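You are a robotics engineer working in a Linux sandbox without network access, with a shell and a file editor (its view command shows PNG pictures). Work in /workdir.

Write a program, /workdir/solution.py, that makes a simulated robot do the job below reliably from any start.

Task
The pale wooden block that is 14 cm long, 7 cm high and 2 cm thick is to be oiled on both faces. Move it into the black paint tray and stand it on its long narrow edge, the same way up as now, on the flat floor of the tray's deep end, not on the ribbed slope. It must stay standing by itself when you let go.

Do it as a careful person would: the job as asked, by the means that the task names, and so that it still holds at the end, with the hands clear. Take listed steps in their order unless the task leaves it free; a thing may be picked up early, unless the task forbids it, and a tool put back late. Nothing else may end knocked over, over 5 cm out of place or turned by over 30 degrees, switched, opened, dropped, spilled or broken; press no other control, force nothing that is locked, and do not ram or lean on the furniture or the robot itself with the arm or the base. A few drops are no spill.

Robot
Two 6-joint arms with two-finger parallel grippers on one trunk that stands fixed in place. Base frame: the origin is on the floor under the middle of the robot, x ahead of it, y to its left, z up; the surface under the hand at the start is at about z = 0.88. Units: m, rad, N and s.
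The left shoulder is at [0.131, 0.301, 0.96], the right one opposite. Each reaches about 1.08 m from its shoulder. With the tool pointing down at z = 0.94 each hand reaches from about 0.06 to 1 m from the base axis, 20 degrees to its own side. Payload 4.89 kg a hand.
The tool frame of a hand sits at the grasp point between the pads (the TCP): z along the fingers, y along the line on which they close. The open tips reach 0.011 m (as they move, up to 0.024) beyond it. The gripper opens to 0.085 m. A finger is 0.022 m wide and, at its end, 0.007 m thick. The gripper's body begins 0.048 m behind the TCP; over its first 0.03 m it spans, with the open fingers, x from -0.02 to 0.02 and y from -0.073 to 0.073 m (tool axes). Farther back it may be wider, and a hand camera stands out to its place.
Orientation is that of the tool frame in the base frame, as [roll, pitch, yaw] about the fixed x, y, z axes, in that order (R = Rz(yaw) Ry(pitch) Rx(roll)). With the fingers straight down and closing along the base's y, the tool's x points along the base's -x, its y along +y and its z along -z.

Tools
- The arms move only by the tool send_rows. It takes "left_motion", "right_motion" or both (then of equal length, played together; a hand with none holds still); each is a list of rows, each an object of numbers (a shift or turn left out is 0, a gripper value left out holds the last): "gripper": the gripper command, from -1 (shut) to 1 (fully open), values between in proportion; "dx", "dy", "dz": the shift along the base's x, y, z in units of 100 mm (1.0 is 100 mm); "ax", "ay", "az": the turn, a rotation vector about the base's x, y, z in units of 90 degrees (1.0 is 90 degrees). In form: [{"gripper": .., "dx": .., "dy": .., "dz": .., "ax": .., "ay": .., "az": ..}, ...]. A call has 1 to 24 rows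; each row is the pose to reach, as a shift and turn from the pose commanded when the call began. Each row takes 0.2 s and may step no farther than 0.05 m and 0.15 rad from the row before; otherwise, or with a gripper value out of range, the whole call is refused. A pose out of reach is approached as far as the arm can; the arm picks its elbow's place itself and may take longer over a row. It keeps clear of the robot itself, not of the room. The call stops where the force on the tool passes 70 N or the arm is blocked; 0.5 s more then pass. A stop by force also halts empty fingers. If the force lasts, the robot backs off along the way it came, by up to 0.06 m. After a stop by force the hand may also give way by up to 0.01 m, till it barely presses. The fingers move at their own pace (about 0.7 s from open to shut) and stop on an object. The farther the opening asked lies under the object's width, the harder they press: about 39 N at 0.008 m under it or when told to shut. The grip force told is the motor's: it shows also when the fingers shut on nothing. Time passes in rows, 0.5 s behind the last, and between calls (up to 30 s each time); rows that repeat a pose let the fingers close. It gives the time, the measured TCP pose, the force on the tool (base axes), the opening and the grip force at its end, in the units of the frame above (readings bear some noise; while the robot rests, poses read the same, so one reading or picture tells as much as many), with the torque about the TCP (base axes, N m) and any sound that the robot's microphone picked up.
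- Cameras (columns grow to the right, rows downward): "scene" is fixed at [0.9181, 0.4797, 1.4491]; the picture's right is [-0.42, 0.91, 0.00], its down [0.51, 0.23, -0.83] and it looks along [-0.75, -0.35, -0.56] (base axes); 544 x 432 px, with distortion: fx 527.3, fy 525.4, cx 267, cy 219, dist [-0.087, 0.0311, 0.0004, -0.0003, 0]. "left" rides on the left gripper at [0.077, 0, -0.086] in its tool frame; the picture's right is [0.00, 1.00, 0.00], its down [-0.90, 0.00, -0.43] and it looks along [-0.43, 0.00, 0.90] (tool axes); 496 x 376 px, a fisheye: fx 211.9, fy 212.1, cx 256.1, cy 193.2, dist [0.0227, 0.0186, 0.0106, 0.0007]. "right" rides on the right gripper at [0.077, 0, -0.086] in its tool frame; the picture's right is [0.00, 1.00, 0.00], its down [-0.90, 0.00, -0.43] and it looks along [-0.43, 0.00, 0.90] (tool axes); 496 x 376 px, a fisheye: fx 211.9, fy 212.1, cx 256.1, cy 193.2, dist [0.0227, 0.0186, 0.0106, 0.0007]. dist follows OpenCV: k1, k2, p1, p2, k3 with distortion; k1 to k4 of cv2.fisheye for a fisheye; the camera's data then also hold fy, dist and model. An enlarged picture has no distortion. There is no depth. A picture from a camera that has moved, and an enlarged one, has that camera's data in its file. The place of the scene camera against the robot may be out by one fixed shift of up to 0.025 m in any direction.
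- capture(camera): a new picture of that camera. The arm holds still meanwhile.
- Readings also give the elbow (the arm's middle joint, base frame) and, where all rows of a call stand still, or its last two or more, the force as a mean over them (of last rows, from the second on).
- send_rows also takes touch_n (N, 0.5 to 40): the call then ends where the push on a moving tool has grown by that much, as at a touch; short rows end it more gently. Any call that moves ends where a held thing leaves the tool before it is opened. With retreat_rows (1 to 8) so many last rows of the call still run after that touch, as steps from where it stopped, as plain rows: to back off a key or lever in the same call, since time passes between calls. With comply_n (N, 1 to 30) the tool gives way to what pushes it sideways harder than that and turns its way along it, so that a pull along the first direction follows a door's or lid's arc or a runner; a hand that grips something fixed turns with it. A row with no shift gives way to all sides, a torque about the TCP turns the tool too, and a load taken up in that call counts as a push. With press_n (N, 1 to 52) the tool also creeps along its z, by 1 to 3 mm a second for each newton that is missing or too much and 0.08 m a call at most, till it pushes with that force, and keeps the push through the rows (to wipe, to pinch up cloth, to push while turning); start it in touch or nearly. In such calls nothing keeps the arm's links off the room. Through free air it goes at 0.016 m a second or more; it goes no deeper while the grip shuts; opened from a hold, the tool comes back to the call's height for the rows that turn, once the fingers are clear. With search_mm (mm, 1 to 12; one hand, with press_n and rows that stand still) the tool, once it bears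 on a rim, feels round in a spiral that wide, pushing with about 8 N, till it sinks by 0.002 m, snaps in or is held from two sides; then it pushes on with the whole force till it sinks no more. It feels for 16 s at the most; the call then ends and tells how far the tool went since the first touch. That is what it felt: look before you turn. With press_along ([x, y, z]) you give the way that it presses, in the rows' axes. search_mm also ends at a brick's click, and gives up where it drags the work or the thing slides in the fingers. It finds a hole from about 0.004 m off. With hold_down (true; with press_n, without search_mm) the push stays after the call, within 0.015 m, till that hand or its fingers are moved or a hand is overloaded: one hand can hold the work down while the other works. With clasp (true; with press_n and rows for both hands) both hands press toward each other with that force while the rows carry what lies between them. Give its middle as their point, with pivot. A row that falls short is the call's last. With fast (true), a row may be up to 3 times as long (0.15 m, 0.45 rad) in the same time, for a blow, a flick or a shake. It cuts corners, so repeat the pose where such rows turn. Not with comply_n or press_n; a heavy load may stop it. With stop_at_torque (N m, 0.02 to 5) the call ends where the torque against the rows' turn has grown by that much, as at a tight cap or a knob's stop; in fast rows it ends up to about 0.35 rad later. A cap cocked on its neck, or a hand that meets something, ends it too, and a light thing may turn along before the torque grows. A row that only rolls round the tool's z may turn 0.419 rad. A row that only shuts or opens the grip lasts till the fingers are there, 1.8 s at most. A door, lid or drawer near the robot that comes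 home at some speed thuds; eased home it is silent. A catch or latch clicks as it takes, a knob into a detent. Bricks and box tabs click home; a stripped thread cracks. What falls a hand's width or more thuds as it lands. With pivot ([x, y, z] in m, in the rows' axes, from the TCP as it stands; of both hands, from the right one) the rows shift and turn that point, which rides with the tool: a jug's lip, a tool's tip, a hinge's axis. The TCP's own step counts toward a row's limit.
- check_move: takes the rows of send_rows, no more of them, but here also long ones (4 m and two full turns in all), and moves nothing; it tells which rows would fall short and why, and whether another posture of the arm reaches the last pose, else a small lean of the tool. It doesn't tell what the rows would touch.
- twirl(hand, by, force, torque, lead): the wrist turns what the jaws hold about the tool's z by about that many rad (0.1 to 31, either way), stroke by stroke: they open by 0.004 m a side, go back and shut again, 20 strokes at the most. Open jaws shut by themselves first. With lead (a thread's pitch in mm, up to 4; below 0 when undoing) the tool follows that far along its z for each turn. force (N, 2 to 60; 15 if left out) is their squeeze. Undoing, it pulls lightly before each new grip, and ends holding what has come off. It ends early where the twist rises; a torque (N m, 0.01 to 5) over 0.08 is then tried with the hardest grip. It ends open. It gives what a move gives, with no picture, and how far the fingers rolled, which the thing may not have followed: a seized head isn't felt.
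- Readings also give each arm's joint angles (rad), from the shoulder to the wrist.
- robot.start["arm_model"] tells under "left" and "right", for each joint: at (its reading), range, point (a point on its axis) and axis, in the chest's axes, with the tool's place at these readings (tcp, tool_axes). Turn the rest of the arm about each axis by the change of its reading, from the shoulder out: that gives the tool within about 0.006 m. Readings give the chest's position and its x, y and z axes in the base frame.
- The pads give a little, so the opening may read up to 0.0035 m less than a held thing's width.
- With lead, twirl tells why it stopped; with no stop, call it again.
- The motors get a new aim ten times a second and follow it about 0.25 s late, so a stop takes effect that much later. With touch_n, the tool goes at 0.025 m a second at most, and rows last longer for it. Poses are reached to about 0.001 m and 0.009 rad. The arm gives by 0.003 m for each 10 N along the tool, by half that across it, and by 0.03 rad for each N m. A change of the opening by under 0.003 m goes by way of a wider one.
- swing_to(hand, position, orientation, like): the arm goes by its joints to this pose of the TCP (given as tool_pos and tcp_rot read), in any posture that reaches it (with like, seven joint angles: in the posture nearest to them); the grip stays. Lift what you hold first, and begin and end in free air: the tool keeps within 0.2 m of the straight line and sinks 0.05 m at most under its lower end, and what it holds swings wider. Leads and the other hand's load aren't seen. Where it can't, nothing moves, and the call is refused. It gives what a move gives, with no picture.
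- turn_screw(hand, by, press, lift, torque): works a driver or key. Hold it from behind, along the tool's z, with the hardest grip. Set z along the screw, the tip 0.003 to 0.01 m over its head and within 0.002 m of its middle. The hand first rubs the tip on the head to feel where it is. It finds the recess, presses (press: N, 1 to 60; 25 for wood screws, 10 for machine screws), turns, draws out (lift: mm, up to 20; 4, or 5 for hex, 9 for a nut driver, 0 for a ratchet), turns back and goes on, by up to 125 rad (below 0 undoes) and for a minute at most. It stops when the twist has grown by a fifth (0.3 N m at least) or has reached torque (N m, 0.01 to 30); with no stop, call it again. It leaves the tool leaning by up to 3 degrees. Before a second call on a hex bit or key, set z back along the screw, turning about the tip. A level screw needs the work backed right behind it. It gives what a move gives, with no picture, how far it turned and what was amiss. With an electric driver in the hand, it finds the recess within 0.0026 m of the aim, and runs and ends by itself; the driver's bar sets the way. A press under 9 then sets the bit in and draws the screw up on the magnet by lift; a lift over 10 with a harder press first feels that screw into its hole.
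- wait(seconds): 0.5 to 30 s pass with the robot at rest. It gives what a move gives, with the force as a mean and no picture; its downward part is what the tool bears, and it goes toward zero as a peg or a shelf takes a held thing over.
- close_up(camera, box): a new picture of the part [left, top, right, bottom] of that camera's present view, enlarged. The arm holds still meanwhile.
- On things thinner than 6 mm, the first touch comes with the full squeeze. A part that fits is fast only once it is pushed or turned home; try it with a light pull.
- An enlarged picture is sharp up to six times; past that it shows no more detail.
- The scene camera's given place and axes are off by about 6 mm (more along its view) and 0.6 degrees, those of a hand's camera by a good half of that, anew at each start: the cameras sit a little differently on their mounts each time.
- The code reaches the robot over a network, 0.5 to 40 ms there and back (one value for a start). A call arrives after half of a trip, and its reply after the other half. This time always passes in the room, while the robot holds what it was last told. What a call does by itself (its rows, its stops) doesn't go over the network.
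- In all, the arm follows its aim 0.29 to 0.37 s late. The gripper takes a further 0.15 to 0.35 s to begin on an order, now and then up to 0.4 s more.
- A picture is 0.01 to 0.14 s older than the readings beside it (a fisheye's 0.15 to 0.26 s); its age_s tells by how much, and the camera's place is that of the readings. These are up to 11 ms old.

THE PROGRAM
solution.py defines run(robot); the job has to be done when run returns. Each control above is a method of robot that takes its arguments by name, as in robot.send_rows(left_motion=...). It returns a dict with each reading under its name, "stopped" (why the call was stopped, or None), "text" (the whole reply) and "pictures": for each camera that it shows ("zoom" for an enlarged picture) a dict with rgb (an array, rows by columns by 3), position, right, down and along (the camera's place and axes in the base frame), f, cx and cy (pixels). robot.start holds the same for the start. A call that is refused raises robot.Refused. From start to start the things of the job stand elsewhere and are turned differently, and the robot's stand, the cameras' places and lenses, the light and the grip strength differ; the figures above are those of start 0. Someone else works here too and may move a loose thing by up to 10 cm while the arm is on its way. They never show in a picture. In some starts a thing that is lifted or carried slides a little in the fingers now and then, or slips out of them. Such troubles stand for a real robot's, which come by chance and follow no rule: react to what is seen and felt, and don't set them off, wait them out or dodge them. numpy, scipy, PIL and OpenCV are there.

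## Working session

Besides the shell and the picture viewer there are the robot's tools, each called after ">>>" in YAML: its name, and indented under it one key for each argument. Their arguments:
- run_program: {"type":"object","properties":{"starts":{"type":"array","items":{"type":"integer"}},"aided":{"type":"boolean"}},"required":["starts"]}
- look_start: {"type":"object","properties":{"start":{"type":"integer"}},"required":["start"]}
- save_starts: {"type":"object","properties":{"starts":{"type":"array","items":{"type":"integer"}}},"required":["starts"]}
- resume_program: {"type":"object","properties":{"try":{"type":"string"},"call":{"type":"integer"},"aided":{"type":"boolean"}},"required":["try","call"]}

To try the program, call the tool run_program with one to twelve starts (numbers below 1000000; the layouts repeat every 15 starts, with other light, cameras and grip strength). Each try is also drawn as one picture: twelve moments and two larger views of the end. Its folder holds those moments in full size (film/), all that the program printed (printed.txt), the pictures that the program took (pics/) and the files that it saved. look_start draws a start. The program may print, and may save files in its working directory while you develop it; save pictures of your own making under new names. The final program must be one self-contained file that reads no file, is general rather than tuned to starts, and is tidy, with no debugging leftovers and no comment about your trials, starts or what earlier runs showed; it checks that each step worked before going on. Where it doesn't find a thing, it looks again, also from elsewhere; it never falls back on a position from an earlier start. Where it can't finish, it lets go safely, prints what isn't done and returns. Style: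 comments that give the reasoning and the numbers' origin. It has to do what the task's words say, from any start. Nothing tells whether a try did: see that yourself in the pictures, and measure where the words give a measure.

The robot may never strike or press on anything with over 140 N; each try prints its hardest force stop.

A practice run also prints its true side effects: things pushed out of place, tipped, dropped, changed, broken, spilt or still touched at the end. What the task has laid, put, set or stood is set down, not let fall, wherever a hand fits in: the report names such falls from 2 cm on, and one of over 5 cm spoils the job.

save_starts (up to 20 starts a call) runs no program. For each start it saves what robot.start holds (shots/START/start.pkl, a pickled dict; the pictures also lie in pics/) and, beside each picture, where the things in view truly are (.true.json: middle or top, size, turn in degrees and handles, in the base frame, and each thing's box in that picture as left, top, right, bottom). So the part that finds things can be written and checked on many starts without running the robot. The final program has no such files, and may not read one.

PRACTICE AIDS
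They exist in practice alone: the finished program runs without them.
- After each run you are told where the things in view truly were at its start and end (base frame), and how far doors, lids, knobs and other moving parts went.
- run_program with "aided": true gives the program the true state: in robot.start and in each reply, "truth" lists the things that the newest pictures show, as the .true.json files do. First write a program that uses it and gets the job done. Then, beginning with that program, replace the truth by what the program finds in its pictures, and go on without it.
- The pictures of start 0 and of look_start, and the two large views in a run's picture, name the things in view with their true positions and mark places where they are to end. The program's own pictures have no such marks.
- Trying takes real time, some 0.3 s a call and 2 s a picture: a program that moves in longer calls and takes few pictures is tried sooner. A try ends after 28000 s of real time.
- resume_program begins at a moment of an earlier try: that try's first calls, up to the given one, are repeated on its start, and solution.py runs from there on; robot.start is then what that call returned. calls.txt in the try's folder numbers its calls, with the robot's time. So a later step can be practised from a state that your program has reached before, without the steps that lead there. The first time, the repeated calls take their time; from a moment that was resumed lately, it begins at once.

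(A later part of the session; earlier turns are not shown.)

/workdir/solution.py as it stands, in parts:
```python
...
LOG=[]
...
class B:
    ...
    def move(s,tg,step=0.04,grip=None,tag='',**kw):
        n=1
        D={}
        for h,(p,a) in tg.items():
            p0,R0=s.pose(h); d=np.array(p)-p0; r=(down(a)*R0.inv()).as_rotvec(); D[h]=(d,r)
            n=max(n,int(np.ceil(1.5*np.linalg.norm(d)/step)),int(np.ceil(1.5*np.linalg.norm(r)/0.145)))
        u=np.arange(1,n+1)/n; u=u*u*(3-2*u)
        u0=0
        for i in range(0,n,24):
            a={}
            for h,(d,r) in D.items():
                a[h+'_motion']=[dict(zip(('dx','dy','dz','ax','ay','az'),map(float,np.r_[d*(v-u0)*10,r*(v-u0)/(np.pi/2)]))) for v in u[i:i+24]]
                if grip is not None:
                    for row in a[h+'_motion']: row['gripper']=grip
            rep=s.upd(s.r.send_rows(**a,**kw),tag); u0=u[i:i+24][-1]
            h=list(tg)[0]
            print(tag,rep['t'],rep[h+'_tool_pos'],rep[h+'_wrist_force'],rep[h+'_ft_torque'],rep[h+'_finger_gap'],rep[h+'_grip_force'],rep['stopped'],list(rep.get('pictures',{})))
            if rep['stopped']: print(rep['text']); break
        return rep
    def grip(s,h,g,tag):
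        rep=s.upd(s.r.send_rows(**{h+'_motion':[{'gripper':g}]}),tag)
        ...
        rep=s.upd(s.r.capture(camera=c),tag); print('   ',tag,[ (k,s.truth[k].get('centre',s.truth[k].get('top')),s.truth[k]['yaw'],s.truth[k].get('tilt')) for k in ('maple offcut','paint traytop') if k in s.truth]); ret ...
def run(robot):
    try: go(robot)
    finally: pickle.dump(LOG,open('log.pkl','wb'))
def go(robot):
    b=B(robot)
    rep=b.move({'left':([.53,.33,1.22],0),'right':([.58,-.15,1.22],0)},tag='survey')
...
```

View /workdir/runs/002_start0/film.png

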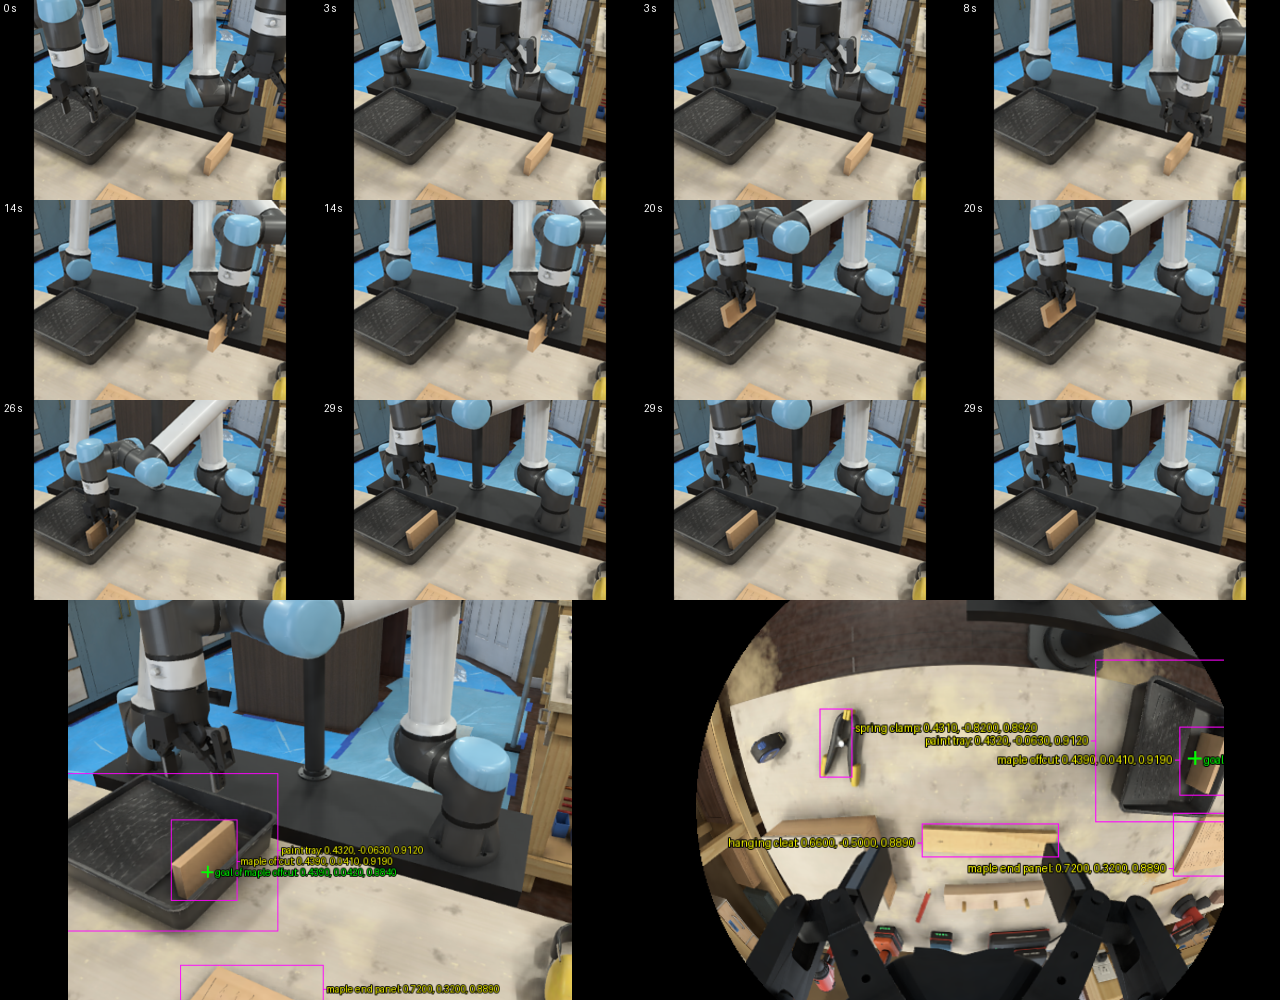

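```bash
cd /workdir; ls runs/002_start0 runs/002_start0/pics; cat runs/002_start0/calls.txt; grep -v '^\(left\|right\|chest\|t:\)' runs/002_start5/printed.txt | cut -c1-220
```

```text
runs/002_start0:
calls.txt
film
film.png
log.pkl
pics
printed.txt
solution.py

runs/002_start0/pics:
000_left.json
000_left.png
000_right.json
000_right.png
000_scene.json
000_scene.png
002_left.json
002_left.png
003_right.json
003_right.png
004_scene.json
004_scene.png
006_left.json
006_left.png
009_left.json
009_left.png
012_left.json
012_left.png
014_left.json
014_left.png
017_left.json
017_left.png
019_left.json
019_left.png
020_right.json
020_right.png
023_left.json
023_left.png
024_right.json
024_right.png
026_left.json
026_left.png
028_left.json
028_left.png
031_left.json
031_left.png
034_left.json
034_left.png
035_scene.json
035_scene.png
1 2.9 s send_rows
2 2.9 s capture
3 2.9 s capture
4 2.9 s capture
5 6.8 s send_rows
6 6.8 s capture
7 8.2 s send_rows
8 8.2 s capture
9 9.0 s send_rows
10 10.6 s send_rows
11 10.6 s capture
12 12.5 s send_rows
13 12.5 s capture
14 14.3 s send_rows
15 14.3 s capture
16 19.0 s send_rows
17 19.0 s capture
18 19.0 s capture
19 19.8 s send_rows
20 19.8 s capture
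21 19.8 s capture
22 21.7 s send_rows
23 21.7 s capture
24 24.2 s send_rows
25 24.2 s capture
26 25.6 s send_rows
27 25.6 s capture
28 27.9 s send_rows
29 29.3 s send_rows
30 29.3 s capture
31 29.3 s capture
survey 2.5 [0.5305, 0.3304, 1.2197] [0.0, 0.0, -0.6] [0.02, -0.01, 0.03] 0.0849 0.0 None []
    survey [('maple offcut', [0.374, 0.242, 0.915], -9.0, 0), ('paint traytop', [0.619, -0.21, 0.884], 92.0, None)]
    survey [('maple offcut', [0.374, 0.242, 0.915], -9.0, 0), ('paint traytop', [0.619, -0.21, 0.884], 92.0, None)]
    survey [('maple offcut', [0.374, 0.242, 0.915], -9.0, 0), ('paint traytop', [0.619, -0.21, 0.884], 92.0, None)]
taken
above 6.4 [0.3732, 0.2417, 1.0802] [-1.2, -0.6, 0.3] [-0.04, 0.0, -0.03] 0.0849 0.1 None []
    above [('maple offcut', [0.374, 0.242, 0.915], -9.0, 0), ('paint traytop', [0.619, -0.21, 0.884], 92.0, None)]
above 7.9 [0.3744, 0.242, 0.9903] [-0.3, 0.0, -0.3] [0.0, -0.02, -0.01] 0.0849 0.1 None []
    above [('maple offcut', [0.374, 0.242, 0.915], -9.0, 0), ('paint traytop', [0.619, -0.21, 0.884], 92.0, None)]
above 8.8 [0.3743, 0.242, 0.9904] [-0.2, -1.0, -0.7] [0.0, 0.01, 0.0] 0.0849 0.0 None []
down 10.5 [0.3731, 0.2426, 0.9249] [-0.3, -0.1, 0.1] [-0.01, -0.01, -0.01] 0.0849 0.0 None []
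    down [('maple offcut', [0.374, 0.242, 0.915], -9.0, 0), ('paint traytop', [0.619, -0.21, 0.884], 92.0, None)]
shut 13.0 [0.3731, 0.2425, 0.9247] [0.5, 0.3, -0.8] [0.04, 0.01, 0.03] 0.0189 24.7 None
    shut [('maple offcut', [0.374, 0.242, 0.915], -9.0, 0), ('paint traytop', [0.619, -0.21, 0.884], 92.0, None)]
lift 14.9 [0.3738, 0.2419, 1.0201] [-0.4, 0.3, -1.9] [0.0, 0.02, 0.02] 0.0189 24.8 None []
    lift [('maple offcut', [0.374, 0.242, 1.01], -9.0, 0), ('paint traytop', [0.619, -0.21, 0.884], 92.0, None)]
carry 20.4 [0.6157, -0.2027, 1.02] [-0.3, -0.4, -0.7] [0.0, 0.01, 0.01] 0.0189 24.9 None []
carry 21.5 [0.6192, -0.2103, 1.0195] [0.0, -0.9, -1.8] [0.03, 0.02, 0.01] 0.0189 25.3 None []
    carry [('maple offcut', [0.619, -0.21, 1.01], 2.0, 0), ('paint traytop', [0.619, -0.21, 0.884], 92.0, None)]
    carry [('maple offcut', [0.619, -0.21, 1.01], 2.0, 0), ('paint traytop', [0.619, -0.21, 0.884], 92.0, None)]
carry 22.4 [0.6193, -0.2105, 1.0206] [-0.2, 0.6, -1.7] [-0.01, 0.0, 0.01] 0.0189 24.8 None []
    carry [('maple offcut', [0.62, -0.21, 1.011], 2.0, 0), ('paint traytop', [0.619, -0.21, 0.884], 92.0, None)]
    carry [('maple offcut', [0.62, -0.21, 1.011], 2.0, 0), ('paint traytop', [0.619, -0.21, 0.884], 92.0, None)]
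lower 24.3 [0.6191, -0.2092, 0.9443] [-0.9, 0.2, -1.8] [-0.04, 0.03, 0.0] 0.0189 25.1 None []
    lower [('maple offcut', [0.619, -0.209, 0.935], 2.0, 1), ('paint traytop', [0.619, -0.21, 0.884], 92.0, None)]
touch 26.8 [0.6192, -0.2098, 0.9297] [-1.2, 0.1, -0.1] [0.02, -0.01, -0.02] 0.0189 24.7 stopped in row 10 (left hand): the force on the tool changed by as much as was asked; the commanded pose now lies on the row's line,
stopped in row 10 (left hand): the force on the tool changed by as much as was asked; the commanded pose now lies on the row's line, as far along as the tool got
    touch [('maple offcut', [0.62, -0.21, 0.92], 2.0, 0), ('paint traytop', [0.619, -0.21, 0.884], 92.0, None)]
open 28.1 [0.6193, -0.2097, 0.9298] [0.4, -0.9, 0.3] [-0.02, 0.0, 0.02] 0.0473 0.1 None
    open [('maple offcut', [0.62, -0.21, 0.919], 2.0, 0), ('paint traytop', [0.619, -0.21, 0.884], 92.0, None)]
up 30.4 [0.6187, -0.2094, 1.0795] [-0.3, -0.4, 1.0] [-0.01, -0.02, 0.03] 0.0473 0.1 None []
open 31.9 [0.6187, -0.2093, 1.0793] [0.0, -0.9, 0.3] [-0.01, -0.01, 0.01] 0.0853 0.1 None
    end [('maple offcut', [0.62, -0.21, 0.919], 2.0, 0), ('paint traytop', [0.619, -0.21, 0.884], 92.0, None)]
    end [('maple offcut', [0.62, -0.21, 0.919], 2.0, 0), ('paint traytop', [0.619, -0.21, 0.884], 92.0, None)]
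```

```bash
cd /workdir; sed -i "s/^    print(rep\['text'\])$//; s/if rep\['stopped'\]: print(rep\['text'\]); break/if rep['stopped']: break/; s/^    print(LOG\[-1\].*$//" solution.py
python - <<'E'
s=open('solution.py').read()
s=s.replace("            h=list(tg)[0]\n","            h=list(tg)[0]\n            for l in rep['text'].split('\\n'):\n                if not l.startswith(('left','right','chest','t:')): print('  TEXT',l)\n")
s=s.replace("def run(robot):\n    try: go(robot)\n    finally: pickle.dump(LOG,open('log.pkl','wb'))","def run(robot):\n    import io,contextlib\n    try:\n        with open('out.txt','w') as f, contextlib.redirect_stdout(f): go(robot)\n    finally: pickle.dump(LOG,open('log.pkl','wb'))")
open('solution.py','w').write(s)
E
cat > sheet.py <<'E'
import sys,glob
from PIL import Image
fs=sys.argv[2:]
n=len(fs);c=3
W=Image.new('RGB',(544*c,432*((n+c-1)//c)))
for i,f in enumerate(fs): W.paste(Image.open(f),(544*(i%c),432*(i//c)))
W.save(sys.argv[1])
E
python sheet.py pics/s.png runs/002_start0/pics/0{02,03,06,09,12,14,17,23,26,28,31,34}*.png
```

```text
(no output)
```

View /workdir/pics/s.png

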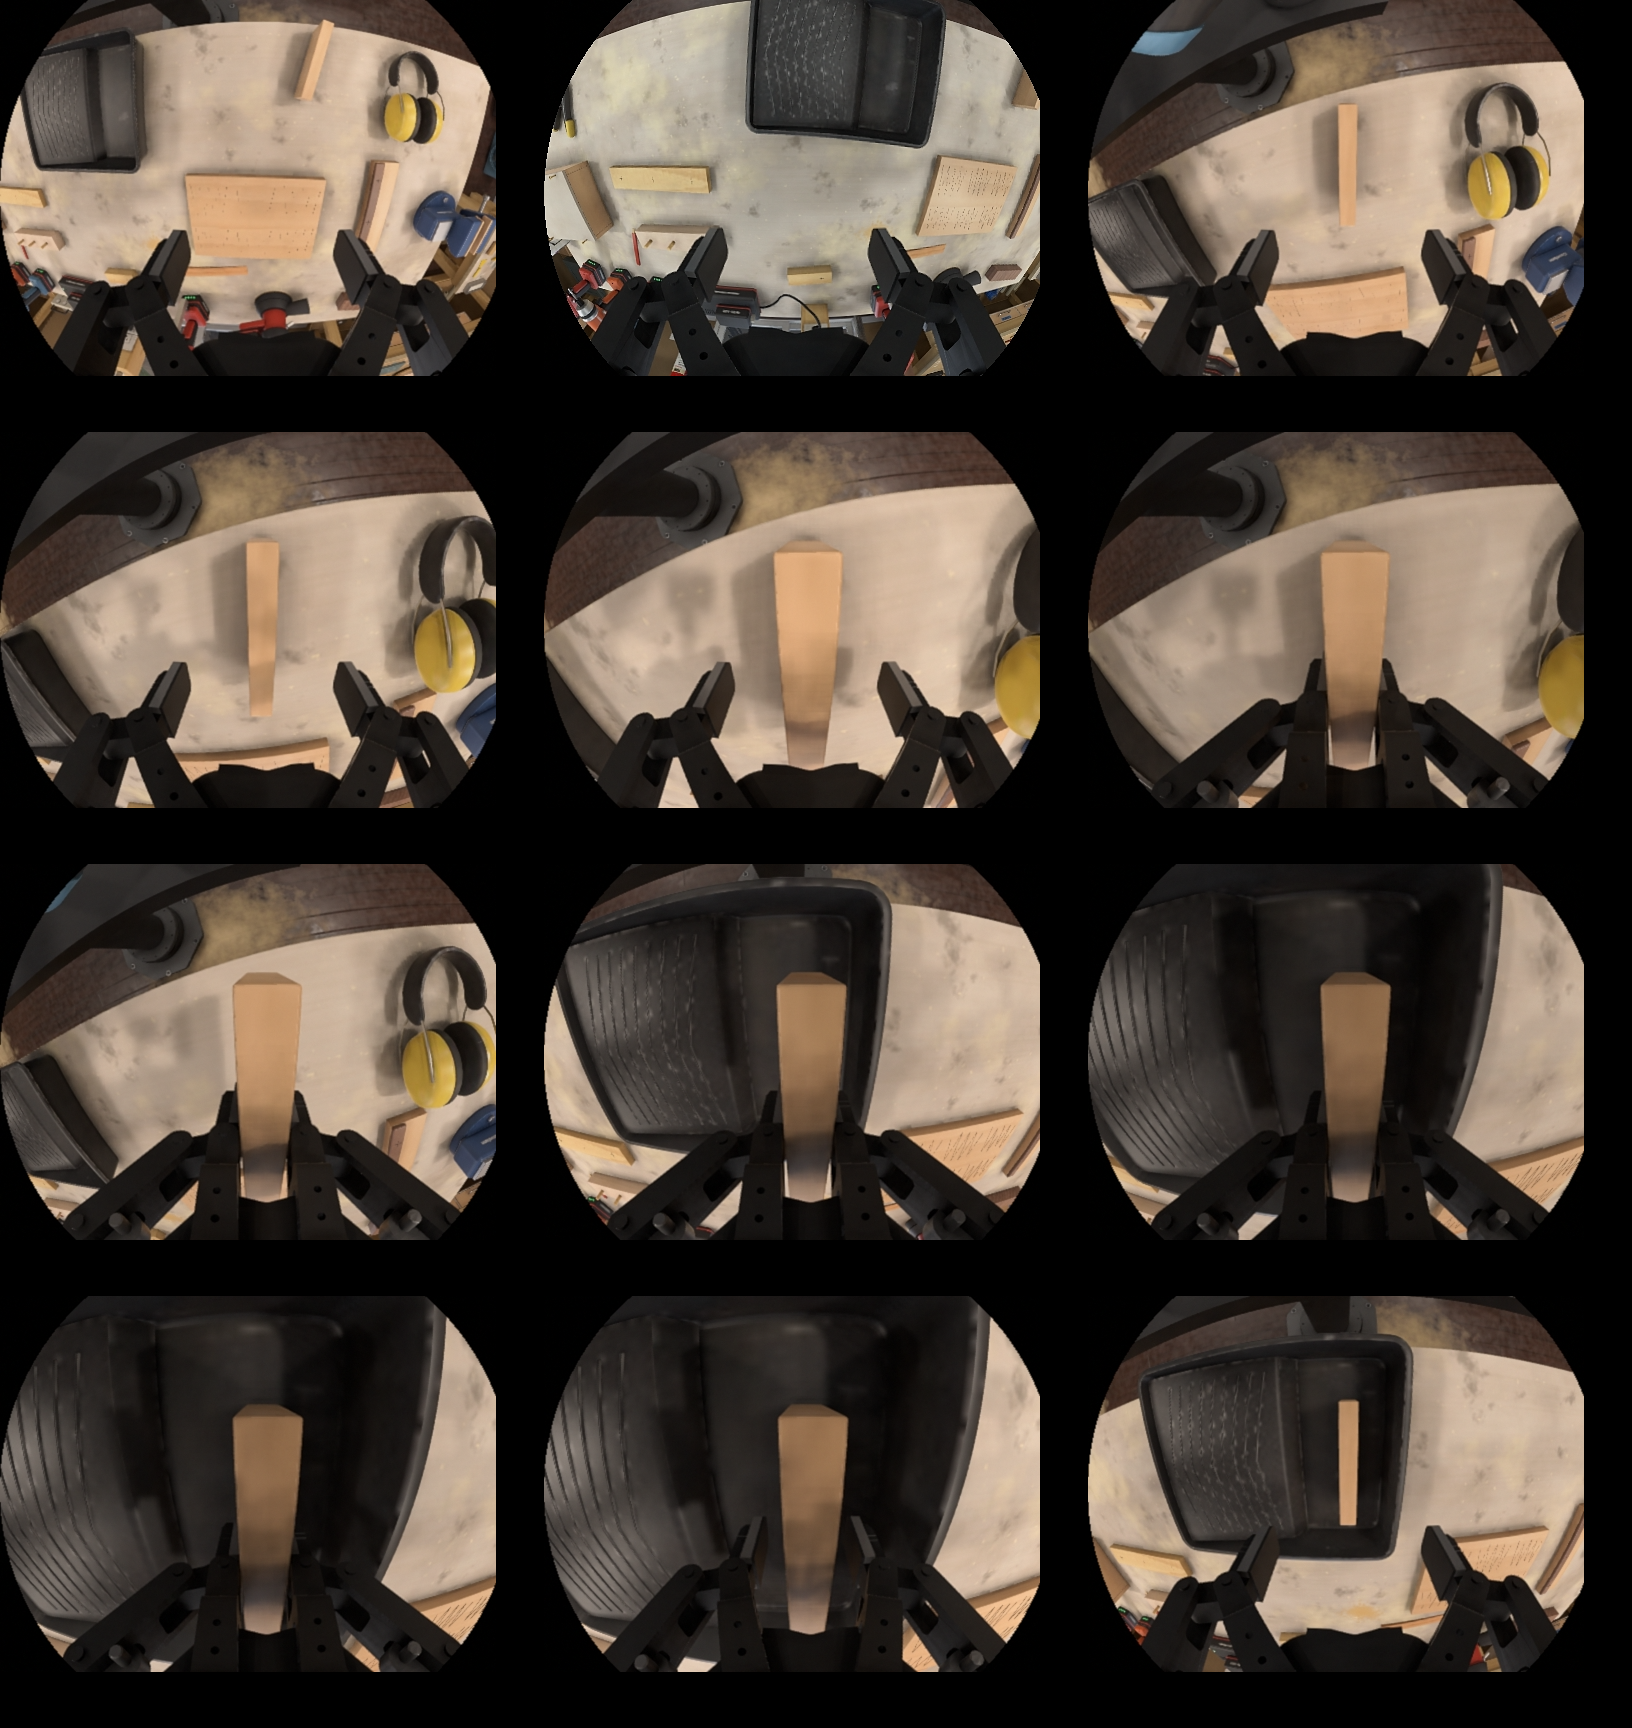

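>>> run_program:
  starts: [1,2,3,4,6,7,8,9,10,11,12,13]
  aided: true

```text
start 1: the program ran to its end; ended at 28 s after 31 calls; force stops 0; side effects: none; picture: runs/003_start1/film.png
truly, at the start (base frame, m): maple offcut middle [0.51, 0.253, 0.915], turned 137.0 degrees; paint tray top [0.458, -0.077, 0.884], turned 9.0 degrees; paint tray middle [0.562, -0.061, 0.912], turned 9.0 degrees; maple end panel middle [0.72, 0.32, 0.889], turned 88.0 degrees; ear defenders middle [0.42, 0.65, 0.921], turned 90.0 degrees; panel with scribe moulding middle [0.72, 0.62, 0.893], turned -179.0 degrees; dowel 3 middle [0.827, -0.4, 0.93], slid to 0.0 (shut -0.001, open 0.015); corner glue block middle [0.9, -0.185, 0.895], turned 95.0 degrees
truly, at the end (base frame, m): maple offcut middle [0.458, -0.076, 0.919], turned 99.0 degrees; paint tray top [0.458, -0.077, 0.884], turned 9.0 degrees; paint tray middle [0.562, -0.061, 0.912], turned 9.0 degrees; hanging cleat middle [0.66, -0.5, 0.889], turned 87.0 degrees; spring clamp middle [0.431, -0.82, 0.892], turned 160.0 degrees
truly, parts that move: dowel 3 slides from -1 (shut) to 15 (open) mm: 0 at the start, 0 to 0 on the way, 0 at the end; drawer bottom screw 4 slides from -1 (shut) to 19 (open) mm: 0 at the start, 0 to 0 on the way, 0 at the end

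start 2: the program ran to its end; ended at 32 s after 32 calls; force stops 0; side effects: none; picture: runs/003_start2/film.png
truly, at the start (base frame, m): maple offcut middle [0.404, 0.524, 0.915], turned -168.0 degrees; paint tray top [0.66, 0.022, 0.884], turned -101.0 degrees; paint tray middle [0.64, -0.082, 0.912], turned -101.0 degrees; ear defenders middle [0.42, 0.7, 0.921], turned 90.0 degrees
truly, at the end (base frame, m): maple offcut middle [0.659, 0.022, 0.919], turned 169.0 degrees; paint tray top [0.66, 0.022, 0.884], turned -101.0 degrees; paint tray middle [0.64, -0.082, 0.912], turned -101.0 degrees; brad nailer safety tip middle [0.968, 0.152, 1.084], slid to -0.0 (shut 0.0, open 0.006); corner glue block middle [0.947, -0.07, 0.895], turned 95.0 degrees; cedar shim middle [0.9, 0.25, 0.884], turned 94.0 degrees; spring clamp middle [0.431, -0.77, 0.892], turned 160.0 degrees; maple end panel middle [0.72, 0.37, 0.889], turned 88.0 degrees; hanging cleat middle [0.66, -0.45, 0.889], turned 87.0 degrees; dowel 3 middle [0.827, -0.35, 0.93], slid to 0.0 (shut -0.001, open 0.015); battery charger cord middle [1.053, -0.122, 0.931]; brad nailer middle [1.078, 0.171, 1.031], turned -170.0 degrees
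truly, parts that move: dowel 3 slides from -1 (shut) to 15 (open) mm: 0 at the start, 0 to 0 on the way, 0 at the end; drawer bottom screw 4 slides from -1 (shut) to 19 (open) mm: 0 at the start, 0 to 0 on the way, 0 at the end; brad nailer safety tip slides from 0 (shut) to 6 (open) mm: -0 at the start, -0 to -0 on the way, -0 at the end; brad nailer trigger slides from 0 (shut) to 8 (open) mm: -0 at the start, -0 to -0 on the way, -0 at the end

start 3: the program ran to its end; ended at 30 s after 31 calls; force stops 0; side effects: none; picture: runs/003_start3/film.png
truly, at the start (base frame, m): maple offcut middle [0.544, 0.23, 0.915], turned -35.0 degrees; paint tray top [0.684, -0.08, 0.884], turned -176.0 degrees; paint tray middle [0.579, -0.087, 0.912], turned -176.0 degrees; maple end panel middle [0.77, 0.32, 0.889], turned 88.0 degrees; panel with scribe moulding middle [0.77, 0.62, 0.893], turned -179.0 degrees; ear defenders middle [0.47, 0.65, 0.921], turned 90.0 degrees; cedar shim middle [0.95, 0.2, 0.884], turned 94.0 degrees; orbital sander middle [1.099, 0.384, 0.96], turned 110.0 degrees; corner glue block middle [0.95, -0.066, 0.895], turned 95.0 degrees
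truly, at the end (base frame, m): maple offcut middle [0.684, -0.08, 0.919], turned -86.0 degrees; paint tray top [0.684, -0.08, 0.884], turned -176.0 degrees; paint tray middle [0.579, -0.087, 0.912], turned -176.0 degrees; corner glue block middle [0.95, -0.066, 0.895], turned 95.0 degrees; brad nailer safety tip middle [1.018, 0.102, 1.084], slid to -0.0 (shut 0.0, open 0.006); dowel 3 middle [0.877, -0.4, 0.93], slid to 0.0 (shut -0.001, open 0.015); cedar shim middle [0.95, 0.2, 0.884], turned 94.0 degrees; hanging cleat middle [0.71, -0.5, 0.889], turned 87.0 degrees; spring clamp middle [0.482, -0.82, 0.892], turned 160.0 degrees; brad nailer trigger middle [1.085, 0.114, 1.034], slid to -0.0 (shut 0.0, open 0.008)
truly, parts that move: drawer bottom screw 4 slides from -1 (shut) to 19 (open) mm: 0 at the start, 0 to 0 on the way, 0 at the end; brad nailer safety tip slides from 0 (shut) to 6 (open) mm: -0 at the start, -0 to -0 on the way, -0 at the end; brad nailer trigger slides from 0 (shut) to 8 (open) mm: -0 at the start, -0 to -0 on the way, -0 at the end; dowel 3 slides from -1 (shut) to 15 (open) mm: 0 at the start, 0 to 0 on the way, 0 at the end; dowel 2 slides from -1 (shut) to 15 (open) mm: 0 at the start, 0 to 0 on the way, 0 at the end

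start 4: the program ran to its end; ended at 28 s after 31 calls; force stops 0; side effects: none; picture: runs/003_start4/film.png
truly, at the start (base frame, m): maple offcut middle [0.439, 0.2, 0.915], turned 109.0 degrees; paint tray top [0.381, -0.048, 0.884], turned -11.0 degrees; paint tray middle [0.484, -0.069, 0.912], turned -11.0 degrees; maple end panel middle [0.72, 0.32, 0.889], turned 88.0 degrees; dowel 3 middle [0.827, -0.4, 0.93], slid to 0.0 (shut -0.001, open 0.015); corner glue block middle [0.9, -0.065, 0.895], turned 95.0 degrees; hanging cleat middle [0.66, -0.5, 0.889], turned 87.0 degrees; dowel 2 middle [0.83, -0.48, 0.93], slid to 0.0 (shut -0.001, open 0.015); dowelled rail middle [0.83, -0.48, 0.899], turned 92.0 degrees; ear defenders middle [0.42, 0.65, 0.921], turned 90.0 degrees
truly, at the end (base frame, m): maple offcut middle [0.383, -0.049, 0.919], turned 79.0 degrees; paint tray top [0.381, -0.048, 0.884], turned -11.0 degrees; paint tray middle [0.484, -0.069, 0.912], turned -11.0 degrees; hanging cleat middle [0.66, -0.5, 0.889], turned 87.0 degrees; spring clamp middle [0.431, -0.82, 0.892], turned 160.0 degrees
truly, parts that move: dowel 3 slides from -1 (shut) to 15 (open) mm: 0 at the start, 0 to 0 on the way, 0 at the end; dowel 2 slides from -1 (shut) to 15 (open) mm: 0 at the start, 0 to 0 on the way, 0 at the end; drawer bottom screw 4 slides from -1 (shut) to 19 (open) mm: 0 at the start, 0 to 0 on the way, 0 at the end

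start 6: the program ran to its end; ended at 31 s after 31 calls; force stops 0; side effects: none; picture: runs/003_start6/film.png
truly, at the start (base frame, m): maple offcut middle [0.414, 0.326, 0.915], turned -163.0 degrees; paint tray top [0.433, -0.013, 0.884], turned -65.0 degrees; ear defenders middle [0.42, 0.65, 0.921], turned 90.0 degrees; dowel 3 middle [0.827, -0.4, 0.93], slid to 0.0 (shut -0.001, open 0.015); hanging cleat middle [0.66, -0.5, 0.889], turned 87.0 degrees; paint tray middle [0.477, -0.109, 0.912], turned -65.0 degrees; panel with scribe moulding middle [0.72, 0.62, 0.893], turned -179.0 degrees; dowelled rail middle [0.83, -0.48, 0.899], turned 92.0 degrees; corner glue block middle [0.9, -0.177, 0.895], turned 95.0 degrees; maple end panel middle [0.72, 0.32, 0.889], turned 88.0 degrees; dowel 1 middle [0.833, -0.56, 0.93], slid to 0.0 (shut -0.001, open 0.015); battery charger cord middle [1.053, -0.172, 0.931]; bench vise jaw middle [0.72, 0.907, 0.963], slid to 0.0 (shut 0.0, open 0.032)
truly, at the end (base frame, m): maple offcut middle [0.433, -0.013, 0.919], turned -155.0 degrees; paint tray top [0.433, -0.013, 0.884], turned -65.0 degrees; paint tray middle [0.477, -0.109, 0.912], turned -65.0 degrees; hanging cleat middle [0.66, -0.5, 0.889], turned 87.0 degrees; spring clamp middle [0.431, -0.82, 0.892], turned 160.0 degrees
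truly, parts that move: dowel 3 slides from -1 (shut) to 15 (open) mm: 0 at the start, 0 to 0 on the way, 0 at the end; dowel 1 slides from -1 (shut) to 15 (open) mm: 0 at the start, 0 to 0 on the way, 0 at the end; bench vise jaw slides from 0 (shut) to 32 (open) mm: 0 at the start, 0 to 0 on the way, 0 at the end; drawer bottom screw 4 slides from -1 (shut) to 19 (open) mm: 0 at the start, 0 to 0 on the way, 0 at the end

start 7: the program ran to its end; ended at 29 s after 31 calls; force stops 0; side effects: none; picture: runs/003_start7/film.png
truly, at the start (base frame, m): maple offcut middle [0.372, 0.252, 0.915], turned -29.0 degrees; paint tray top [0.49, -0.167, 0.884], turned 30.0 degrees; paint tray middle [0.582, -0.115, 0.912], turned 30.0 degrees; dowel 3 middle [0.827, -0.4, 0.93], slid to 0.0 (shut -0.001, open 0.015); hanging cleat middle [0.66, -0.5, 0.889], turned 87.0 degrees; dowel 2 middle [0.83, -0.48, 0.93], slid to 0.0 (shut -0.001, open 0.015); corner glue block middle [0.855, -0.12, 0.895], turned 95.0 degrees; dowelled rail middle [0.83, -0.48, 0.899], turned 92.0 degrees; maple end panel middle [0.72, 0.32, 0.889], turned 88.0 degrees; dowel 1 middle [0.833, -0.56, 0.93], slid to 0.0 (shut -0.001, open 0.015); battery charger cord middle [1.053, -0.172, 0.931]
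truly, at the end (base frame, m): maple offcut middle [0.49, -0.168, 0.919], turned -60.0 degrees; paint tray top [0.49, -0.167, 0.884], turned 30.0 degrees; paint tray middle [0.582, -0.115, 0.912], turned 30.0 degrees; hanging cleat middle [0.66, -0.5, 0.889], turned 87.0 degrees; corner glue block middle [0.855, -0.12, 0.895], turned 95.0 degrees; spring clamp middle [0.431, -0.82, 0.892], turned 160.0 degrees; dowel 3 middle [0.827, -0.4, 0.93], slid to 0.0 (shut -0.001, open 0.015)
truly, parts that move: dowel 3 slides from -1 (shut) to 15 (open) mm: 0 at the start, 0 to 0 on the way, 0 at the end; dowel 2 slides from -1 (shut) to 15 (open) mm: 0 at the start, 0 to 0 on the way, 0 at the end; dowel 1 slides from -1 (shut) to 15 (open) mm: 0 at the start, 0 to 0 on the way, 0 at the end; drawer bottom screw 4 slides from -1 (shut) to 19 (open) mm: 0 at the start, 0 to 0 on the way, 0 at the end

start 8: the program ran to its end; ended at 29 s after 31 calls; force stops 0; side effects: none; picture: runs/003_start8/film.png
truly, at the start (base frame, m): maple offcut middle [0.41, 0.41, 0.915], turned -82.0 degrees; paint tray top [0.49, -0.012, 0.884], turned -111.0 degrees; panel with scribe moulding middle [0.72, 0.62, 0.893], turned -179.0 degrees; paint tray middle [0.453, -0.111, 0.912], turned -111.0 degrees; ear defenders middle [0.42, 0.65, 0.921], turned 90.0 degrees; maple end panel middle [0.72, 0.32, 0.889], turned 88.0 degrees; corner glue block middle [0.9, -0.083, 0.895], turned 95.0 degrees; bench vise jaw middle [0.72, 0.907, 0.963], slid to 0.0 (shut 0.0, open 0.032); cedar shim middle [0.9, 0.2, 0.884], turned 94.0 degrees
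truly, at the end (base frame, m): maple offcut middle [0.489, -0.012, 0.919], turned -21.0 degrees; paint tray top [0.49, -0.012, 0.884], turned -111.0 degrees; paint tray middle [0.453, -0.111, 0.912], turned -111.0 degrees; drawer bottom screw 4 middle [0.61, -0.797, 0.975], slid to 0.0 (shut -0.001, open 0.019); hanging cleat middle [0.66, -0.5, 0.889], turned 87.0 degrees; spring clamp middle [0.431, -0.82, 0.892], turned 160.0 degrees; maple end panel middle [0.72, 0.32, 0.889], turned 88.0 degrees
truly, parts that move: bench vise jaw slides from 0 (shut) to 32 (open) mm: 0 at the start, 0 to 0 on the way, 0 at the end; drawer bottom screw 4 slides from -1 (shut) to 19 (open) mm: 0 at the start, 0 to 0 on the way, 0 at the end

start 9: the program ran to its end; ended at 29 s after 31 calls; force stops 0; side effects: none; picture: runs/003_start9/film.png
truly, at the start (base frame, m): maple offcut middle [0.379, 0.221, 0.915], turned 43.0 degrees; paint tray top [0.394, -0.158, 0.884], turned 3.0 degrees; paint tray middle [0.499, -0.153, 0.913], turned 3.0 degrees; maple end panel middle [0.72, 0.32, 0.889], turned 88.0 degrees; ear defenders middle [0.42, 0.65, 0.921], turned 90.0 degrees; panel with scribe moulding middle [0.72, 0.62, 0.893], turned -179.0 degrees; dowel 3 middle [0.827, -0.4, 0.93], slid to 0.0 (shut -0.001, open 0.015)
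truly, at the end (base frame, m): maple offcut middle [0.394, -0.157, 0.919], turned -87.0 degrees; paint tray top [0.394, -0.158, 0.884], turned 3.0 degrees; paint tray middle [0.499, -0.153, 0.912], turned 3.0 degrees; hanging cleat middle [0.66, -0.5, 0.889], turned 87.0 degrees; spring clamp middle [0.431, -0.82, 0.892], turned 160.0 degrees
truly, parts that move: dowel 3 slides from -1 (shut) to 15 (open) mm: 0 at the start, 0 to 0 on the way, 0 at the end; drawer bottom screw 4 slides from -1 (shut) to 19 (open) mm: 0 at the start, 0 to 0 on the way, 0 at the end

start 10: the program ran to its end; ended at 30 s after 31 calls; force stops 0; side effects: none; picture: runs/003_start10/film.png
truly, at the start (base frame, m): maple offcut middle [0.547, 0.128, 0.915], turned 137.0 degrees; paint tray top [0.457, -0.253, 0.884], turned 89.0 degrees; maple end panel middle [0.77, 0.27, 0.889], turned 88.0 degrees; hanging cleat middle [0.71, -0.55, 0.889], turned 87.0 degrees; dowel 3 middle [0.877, -0.45, 0.93], slid to 0.0 (shut -0.001, open 0.015); dowel 2 middle [0.88, -0.53, 0.93], slid to 0.0 (shut -0.001, open 0.015); corner glue block middle [0.835, -0.17, 0.895], turned 95.0 degrees; dowelled rail middle [0.88, -0.53, 0.899], turned 92.0 degrees; paint tray middle [0.458, -0.148, 0.913], turned 89.0 degrees; ear defenders middle [0.47, 0.6, 0.921], turned 90.0 degrees; cedar shim middle [0.95, 0.15, 0.884], turned 94.0 degrees; panel with scribe moulding middle [0.77, 0.57, 0.893], turned -179.0 degrees
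truly, at the end (base frame, m): maple offcut middle [0.456, -0.253, 0.919], turned 179.0 degrees; paint tray top [0.457, -0.253, 0.884], turned 89.0 degrees; paint tray middle [0.458, -0.148, 0.912], turned 89.0 degrees; hanging cleat middle [0.71, -0.55, 0.889], turned 87.0 degrees; corner glue block middle [0.835, -0.17, 0.895], turned 95.0 degrees; drawer bottom screw 4 middle [0.66, -0.847, 0.975], slid to 0.0 (shut -0.001, open 0.019)
truly, parts that move: dowel 3 slides from -1 (shut) to 15 (open) mm: 0 at the start, 0 to 0 on the way, 0 at the end; dowel 2 slides from -1 (shut) to 15 (open) mm: 0 at the start, 0 to 0 on the way, 0 at the end; drawer bottom screw 4 slides from -1 (shut) to 19 (open) mm: 0 at the start, 0 to 0 on the way, 0 at the end

start 11: the program ran to its end; ended at 26 s after 31 calls; force stops 0; side effects: none; picture: runs/003_start11/film.png
truly, at the start (base frame, m): maple offcut middle [0.51, 0.221, 0.915], turned 148.0 degrees; paint tray top [0.53, 0.055, 0.884], turned -93.0 degrees; paint tray middle [0.525, -0.05, 0.912], turned -93.0 degrees; maple end panel middle [0.72, 0.32, 0.889], turned 88.0 degrees; panel with scribe moulding middle [0.72, 0.62, 0.893], turned -179.0 degrees; ear defenders middle [0.42, 0.65, 0.921], turned 90.0 degrees
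truly, at the end (base frame, m): maple offcut middle [0.528, 0.055, 0.919], turned 177.0 degrees; paint tray top [0.53, 0.055, 0.884], turned -93.0 degrees; paint tray middle [0.525, -0.05, 0.912], turned -93.0 degrees; maple end panel middle [0.72, 0.32, 0.889], turned 88.0 degrees; hanging cleat middle [0.66, -0.5, 0.889], turned 87.0 degrees; corner glue block middle [0.843, -0.12, 0.895], turned 95.0 degrees; spring clamp middle [0.431, -0.82, 0.892], turned 160.0 degrees; cedar shim middle [0.9, 0.2, 0.884], turned 94.0 degrees
truly, parts that move: drawer bottom screw 4 slides from -1 (shut) to 19 (open) mm: 0 at the start, 0 to 0 on the way, 0 at the end

start 12: the program ran to its end; ended at 31 s after 32 calls; force stops 0; side effects: none; picture: runs/003_start12/film.png
truly, at the start (base frame, m): maple offcut middle [0.516, 0.419, 0.915], turned 46.0 degrees; paint tray top [0.604, -0.104, 0.884], turned -7.0 degrees; paint tray middle [0.709, -0.117, 0.912], turned -7.0 degrees; ear defenders middle [0.47, 0.7, 0.921], turned 90.0 degrees; maple end panel middle [0.77, 0.37, 0.889], turned 88.0 degrees; panel with scribe moulding middle [0.77, 0.67, 0.893], turned -179.0 degrees; corner glue block middle [0.95, -0.103, 0.895], turned 95.0 degrees; hanging cleat middle [0.71, -0.45, 0.889], turned 87.0 degrees; dowel 3 middle [0.877, -0.35, 0.93], slid to 0.0 (shut -0.001, open 0.015)
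truly, at the end (base frame, m): maple offcut middle [0.516, 0.418, 0.915], turned 46.0 degrees; paint tray top [0.604, -0.104, 0.884], turned -7.0 degrees; paint tray middle [0.709, -0.117, 0.912], turned -7.0 degrees; corner glue block middle [0.95, -0.103, 0.895], turned 95.0 degrees; spring clamp middle [0.481, -0.77, 0.892], turned 160.0 degrees; dowel 3 middle [0.877, -0.35, 0.93], slid to 0.0 (shut -0.001, open 0.015); hanging cleat middle [0.71, -0.45, 0.889], turned 87.0 degrees
truly, parts that move: dowel 3 slides from -1 (shut) to 15 (open) mm: 0 at the start, 0 to 0 on the way, 0 at the end; drawer bottom screw 4 slides from -1 (shut) to 19 (open) mm: 0 at the start, 0 to 0 on the way, 0 at the end; dowel 2 slides from -1 (shut) to 15 (open) mm: 0 at the start, 0 to 0 on the way, 0 at the end

start 13: the program ran to its end; ended at 31 s after 31 calls; force stops 0; side effects: none; picture: runs/003_start13/film.png
truly, at the start (base frame, m): maple offcut middle [0.476, 0.364, 0.915], turned -108.0 degrees; paint tray top [0.466, -0.162, 0.884], turned 21.0 degrees; paint tray middle [0.565, -0.125, 0.912], turned 21.0 degrees; maple end panel middle [0.77, 0.32, 0.889], turned 88.0 degrees; corner glue block middle [0.865, -0.12, 0.895], turned 95.0 degrees; ear defenders middle [0.47, 0.65, 0.921], turned 90.0 degrees; panel with scribe moulding middle [0.77, 0.62, 0.893], turned -179.0 degrees
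truly, at the end (base frame, m): maple offcut middle [0.476, 0.246, 0.915], turned -141.0 degrees; paint tray top [0.466, -0.162, 0.884], turned 21.0 degrees; paint tray middle [0.565, -0.125, 0.912], turned 21.0 degrees; hanging cleat middle [0.71, -0.5, 0.889], turned 87.0 degrees; spring clamp middle [0.482, -0.82, 0.892], turned 160.0 degrees; corner glue block middle [0.865, -0.12, 0.895], turned 95.0 degrees
truly, parts that move: drawer bottom screw 4 slides from -1 (shut) to 19 (open) mm: 0 at the start, 0 to 0 on the way, 0 at the end
```

```bash
cd /workdir; cut -c1-230 runs/003_start12/out.txt; echo; cut -c1-230 runs/003_start13/out.txt; grep -H TEXT runs/003*/out.txt | grep -v 'changed by as much' | cut -c1-250
```

```text
survey 2.0 [0.5302, 0.3296, 1.2198] [0.6, -0.2, 0.5] [0.01, 0.0, -0.02] 0.0851 0.1 None []
    survey [('maple offcut', [0.516, 0.419, 0.915], 46.0, 0), ('paint traytop', [0.604, -0.104, 0.884], -7.0, None)]
    survey [('maple offcut', [0.516, 0.419, 0.915], 46.0, 0), ('paint traytop', [0.604, -0.104, 0.884], -7.0, None)]
    survey [('maple offcut', [0.516, 0.419, 0.915], 46.0, 0), ('paint traytop', [0.604, -0.104, 0.884], -7.0, None)]
above 6.0 [0.5157, 0.4198, 1.081] [-0.4, 0.4, -0.2] [-0.03, -0.02, -0.02] 0.0851 0.1 None []
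    above [('maple offcut', [0.516, 0.419, 0.915], 46.0, 0), ('paint traytop', [0.604, -0.104, 0.884], -7.0, None)]
above 7.4 [0.5152, 0.4183, 0.989] [0.5, -0.9, 0.2] [0.02, -0.02, -0.01] 0.0851 0.0 None []
    above [('maple offcut', [0.516, 0.419, 0.915], 46.0, 0), ('paint traytop', [0.604, -0.104, 0.884], -7.0, None)]
above 8.2 [0.5161, 0.4188, 0.9901] [-0.8, -0.1, -0.8] [0.03, 0.02, 0.01] 0.0851 0.0 None []
down 9.8 [0.5161, 0.4198, 0.925] [-0.1, -0.6, 0.1] [0.0, -0.02, -0.01] 0.0851 0.2 None []
    down [('maple offcut', [0.516, 0.419, 0.915], 46.0, 0), ('paint traytop', [0.604, -0.104, 0.884], -7.0, None)]
shut 11.7 [0.5161, 0.4198, 0.925] [0.4, -0.3, 0.3] [-0.02, -0.02, 0.0] 0.0189 21.9 None
    shut [('maple offcut', [0.516, 0.419, 0.915], 46.0, 0), ('paint traytop', [0.604, -0.104, 0.884], -7.0, None)]
lift 13.5 [0.5164, 0.4193, 1.0198] [0.3, 0.8, 0.2] [-0.01, -0.01, 0.04] 0.0001 17.2 None []
    lift [('maple offcut', [0.516, 0.418, 0.915], 46.0, 0), ('paint traytop', [0.604, -0.104, 0.884], -7.0, None)]
  TEXT stopped in row 1 (left hand): the held thing left the tool; the commanded pose is now the measured one
carry 14.3 [0.5164, 0.4193, 1.0197] [0.7, 0.4, 0.7] [0.03, -0.01, 0.0] 0.0001 16.9 stopped in row 1 (left hand): the held thing left the tool; the commanded pose is now the measured one []
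    carry [('maple offcut', [0.516, 0.418, 0.915], 46.0, 0), ('paint traytop', [0.604, -0.104, 0.884], -7.0, None)]
    carry [('maple offcut', [0.516, 0.418, 0.915], 46.0, 0), ('paint traytop', [0.604, -0.104, 0.884], -7.0, None)]
carry 19.8 [0.6008, -0.0858, 1.02] [-0.1, 0.2, -0.6] [-0.01, -0.01, -0.02] 0.0001 17.1 None []
carry 21.0 [0.6047, -0.1039, 1.0201] [-0.6, 0.8, 0.6] [0.03, 0.0, -0.04] 0.0001 16.9 None []
    carry [('maple offcut', [0.516, 0.418, 0.915], 46.0, 0), ('paint traytop', [0.604, -0.104, 0.884], -7.0, None)]
    carry [('maple offcut', [0.516, 0.418, 0.915], 46.0, 0), ('paint traytop', [0.604, -0.104, 0.884], -7.0, None)]
lower 22.8 [0.6034, -0.1039, 0.945] [0.7, -0.1, 0.9] [-0.01, 0.01, 0.0] 0.0001 17.3 None []
    lower [('maple offcut', [0.516, 0.418, 0.915], 46.0, 0), ('paint traytop', [0.604, -0.104, 0.884], -7.0, None)]
touch 26.1 [0.6041, -0.1039, 0.9194] [0.0, 1.0, 0.4] [0.0, -0.01, 0.02] 0.0001 16.5 None []
    touch [('maple offcut', [0.516, 0.418, 0.915], 46.0, 0), ('paint traytop', [0.604, -0.104, 0.884], -7.0, None)]
open 27.5 [0.6041, -0.1039, 0.9194] [0.1, 0.5, 1.2] [-0.01, 0.0, -0.04] 0.0473 0.0 None
    open [('maple offcut', [0.516, 0.418, 0.915], 46.0, 0), ('paint traytop', [0.604, -0.104, 0.884], -7.0, None)]
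up 30.0 [0.6035, -0.1041, 1.0802] [-0.2, 0.2, 0.9] [-0.02, 0.02, 0.04] 0.0473 0.0 None []
open 31.4 [0.6035, -0.1041, 1.0802] [0.6, 0.2, 0.5] [-0.01, 0.02, 0.01] 0.0851 0.1 None
    end [('maple offcut', [0.516, 0.418, 0.915], 46.0, 0), ('paint traytop', [0.604, -0.104, 0.884], -7.0, None)]
    end [('maple offcut', [0.516, 0.418, 0.915], 46.0, 0), ('paint traytop', [0.604, -0.104, 0.884], -7.0, None)]

survey 1.8 [0.5293, 0.3286, 1.2191] [-0.5, 0.8, -0.2] [0.02, -0.04, 0.0] 0.0853 0.0 None []
    survey [('maple offcut', [0.476, 0.364, 0.915], -108.0, 0), ('paint traytop', [0.466, -0.162, 0.884], 21.0, None)]
    survey [('maple offcut', [0.476, 0.364, 0.915], -108.0, 0), ('paint traytop', [0.466, -0.162, 0.884], 21.0, None)]
    survey [('maple offcut', [0.476, 0.364, 0.915], -108.0, 0), ('paint traytop', [0.466, -0.162, 0.884], 21.0, None)]
above 5.7 [0.4764, 0.3656, 1.0806] [0.0, 1.0, -0.1] [0.01, 0.04, -0.02] 0.0853 0.0 None []
    above [('maple offcut', [0.476, 0.364, 0.915], -108.0, 0), ('paint traytop', [0.466, -0.162, 0.884], 21.0, None)]
above 7.1 [0.4756, 0.3628, 0.9904] [0.1, -1.4, 0.0] [0.0, 0.04, -0.02] 0.0853 0.0 None []
    above [('maple offcut', [0.476, 0.364, 0.915], -108.0, 0), ('paint traytop', [0.466, -0.162, 0.884], 21.0, None)]
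above 7.9 [0.476, 0.3647, 0.9896] [0.0, -0.6, -0.1] [-0.02, 0.01, -0.03] 0.0853 0.1 None []
down 9.5 [0.4762, 0.3645, 0.9246] [0.5, -0.5, 0.0] [-0.03, -0.04, 0.01] 0.0853 0.1 None []
    down [('maple offcut', [0.476, 0.364, 0.915], -108.0, 0), ('paint traytop', [0.466, -0.162, 0.884], 21.0, None)]
shut 11.1 [0.4762, 0.3646, 0.9245] [0.0, -0.4, -0.5] [0.01, -0.03, 0.02] 0.019 40.8 None
    shut [('maple offcut', [0.476, 0.364, 0.915], -108.0, 0), ('paint traytop', [0.466, -0.162, 0.884], 21.0, None)]
lift 12.9 [0.4747, 0.3643, 1.021] [0.0, 0.6, -0.9] [0.0, 0.01, -0.01] 0.019 41.0 None []
    lift [('maple offcut', [0.475, 0.364, 1.011], -108.0, 0), ('paint traytop', [0.466, -0.162, 0.884], 21.0, None)]
  TEXT heard: thud
  TEXT stopped in row 15 (left hand): the held thing left the tool; the commanded pose is now the measured one
carry 16.2 [0.4734, 0.1301, 1.0188] [0.2, 0.8, -0.2] [-0.02, -0.01, 0.0] 0.0 31.2 stopped in row 15 (left hand): the held thing left the tool; the commanded pose is now the measured one []
    carry [('maple offcut', [0.476, 0.246, 0.915], -141.0, 0), ('paint traytop', [0.466, -0.162, 0.884], 21.0, None)]
    carry [('maple offcut', [0.476, 0.246, 0.915], -141.0, 0), ('paint traytop', [0.466, -0.162, 0.884], 21.0, None)]
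carry 19.9 [0.4655, -0.1623, 1.0203] [-0.1, 0.3, 0.8] [0.0, -0.01, 0.03] 0.0 32.0 None []
    carry [('maple offcut', [0.476, 0.246, 0.915], -141.0, 0), ('paint traytop', [0.466, -0.162, 0.884], 21.0, None)]
    carry [('maple offcut', [0.476, 0.246, 0.915], -141.0, 0), ('paint traytop', [0.466, -0.162, 0.884], 21.0, None)]
lower 21.7 [0.4672, -0.1616, 0.9463] [0.8, 0.2, 0.0] [-0.03, 0.01, -0.02] 0.0 32.3 None []
    lower [('maple offcut', [0.476, 0.246, 0.915], -141.0, 0), ('paint traytop', [0.466, -0.162, 0.884], 21.0, None)]
touch 25.1 [0.466, -0.1611, 0.9197] [0.0, -0.7, -0.5] [0.0, -0.04, -0.02] 0.0 32.1 None []
    touch [('maple offcut', [0.476, 0.246, 0.915], -141.0, 0), ('paint traytop', [0.466, -0.162, 0.884], 21.0, None)]
open 26.7 [0.466, -0.1612, 0.9194] [-0.4, 0.0, 0.1] [0.0, -0.01, -0.03] 0.047 0.0 None
    open [('maple offcut', [0.476, 0.246, 0.915], -141.0, 0), ('paint traytop', [0.466, -0.162, 0.884], 21.0, None)]
up 29.1 [0.4658, -0.1618, 1.0789] [0.2, 0.7, 0.2] [-0.04, -0.03, 0.0] 0.047 0.0 None []
open 30.5 [0.466, -0.1626, 1.0789] [-0.5, 0.0, 0.1] [0.01, 0.02, 0.03] 0.0853 0.1 None
    end [('maple offcut', [0.476, 0.246, 0.915], -141.0, 0), ('paint traytop', [0.466, -0.162, 0.884], 21.0, None)]
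    end [('maple offcut', [0.476, 0.246, 0.915], -141.0, 0), ('paint traytop', [0.466, -0.162, 0.884], 21.0, None)]
runs/003_start12/out.txt:  TEXT stopped in row 1 (left hand): the held thing left the tool; the commanded pose is now the measured one
runs/003_start13/out.txt:  TEXT heard: thud
runs/003_start13/out.txt:  TEXT stopped in row 15 (left hand): the held thing left the tool; the commanded pose is now the measured one
```

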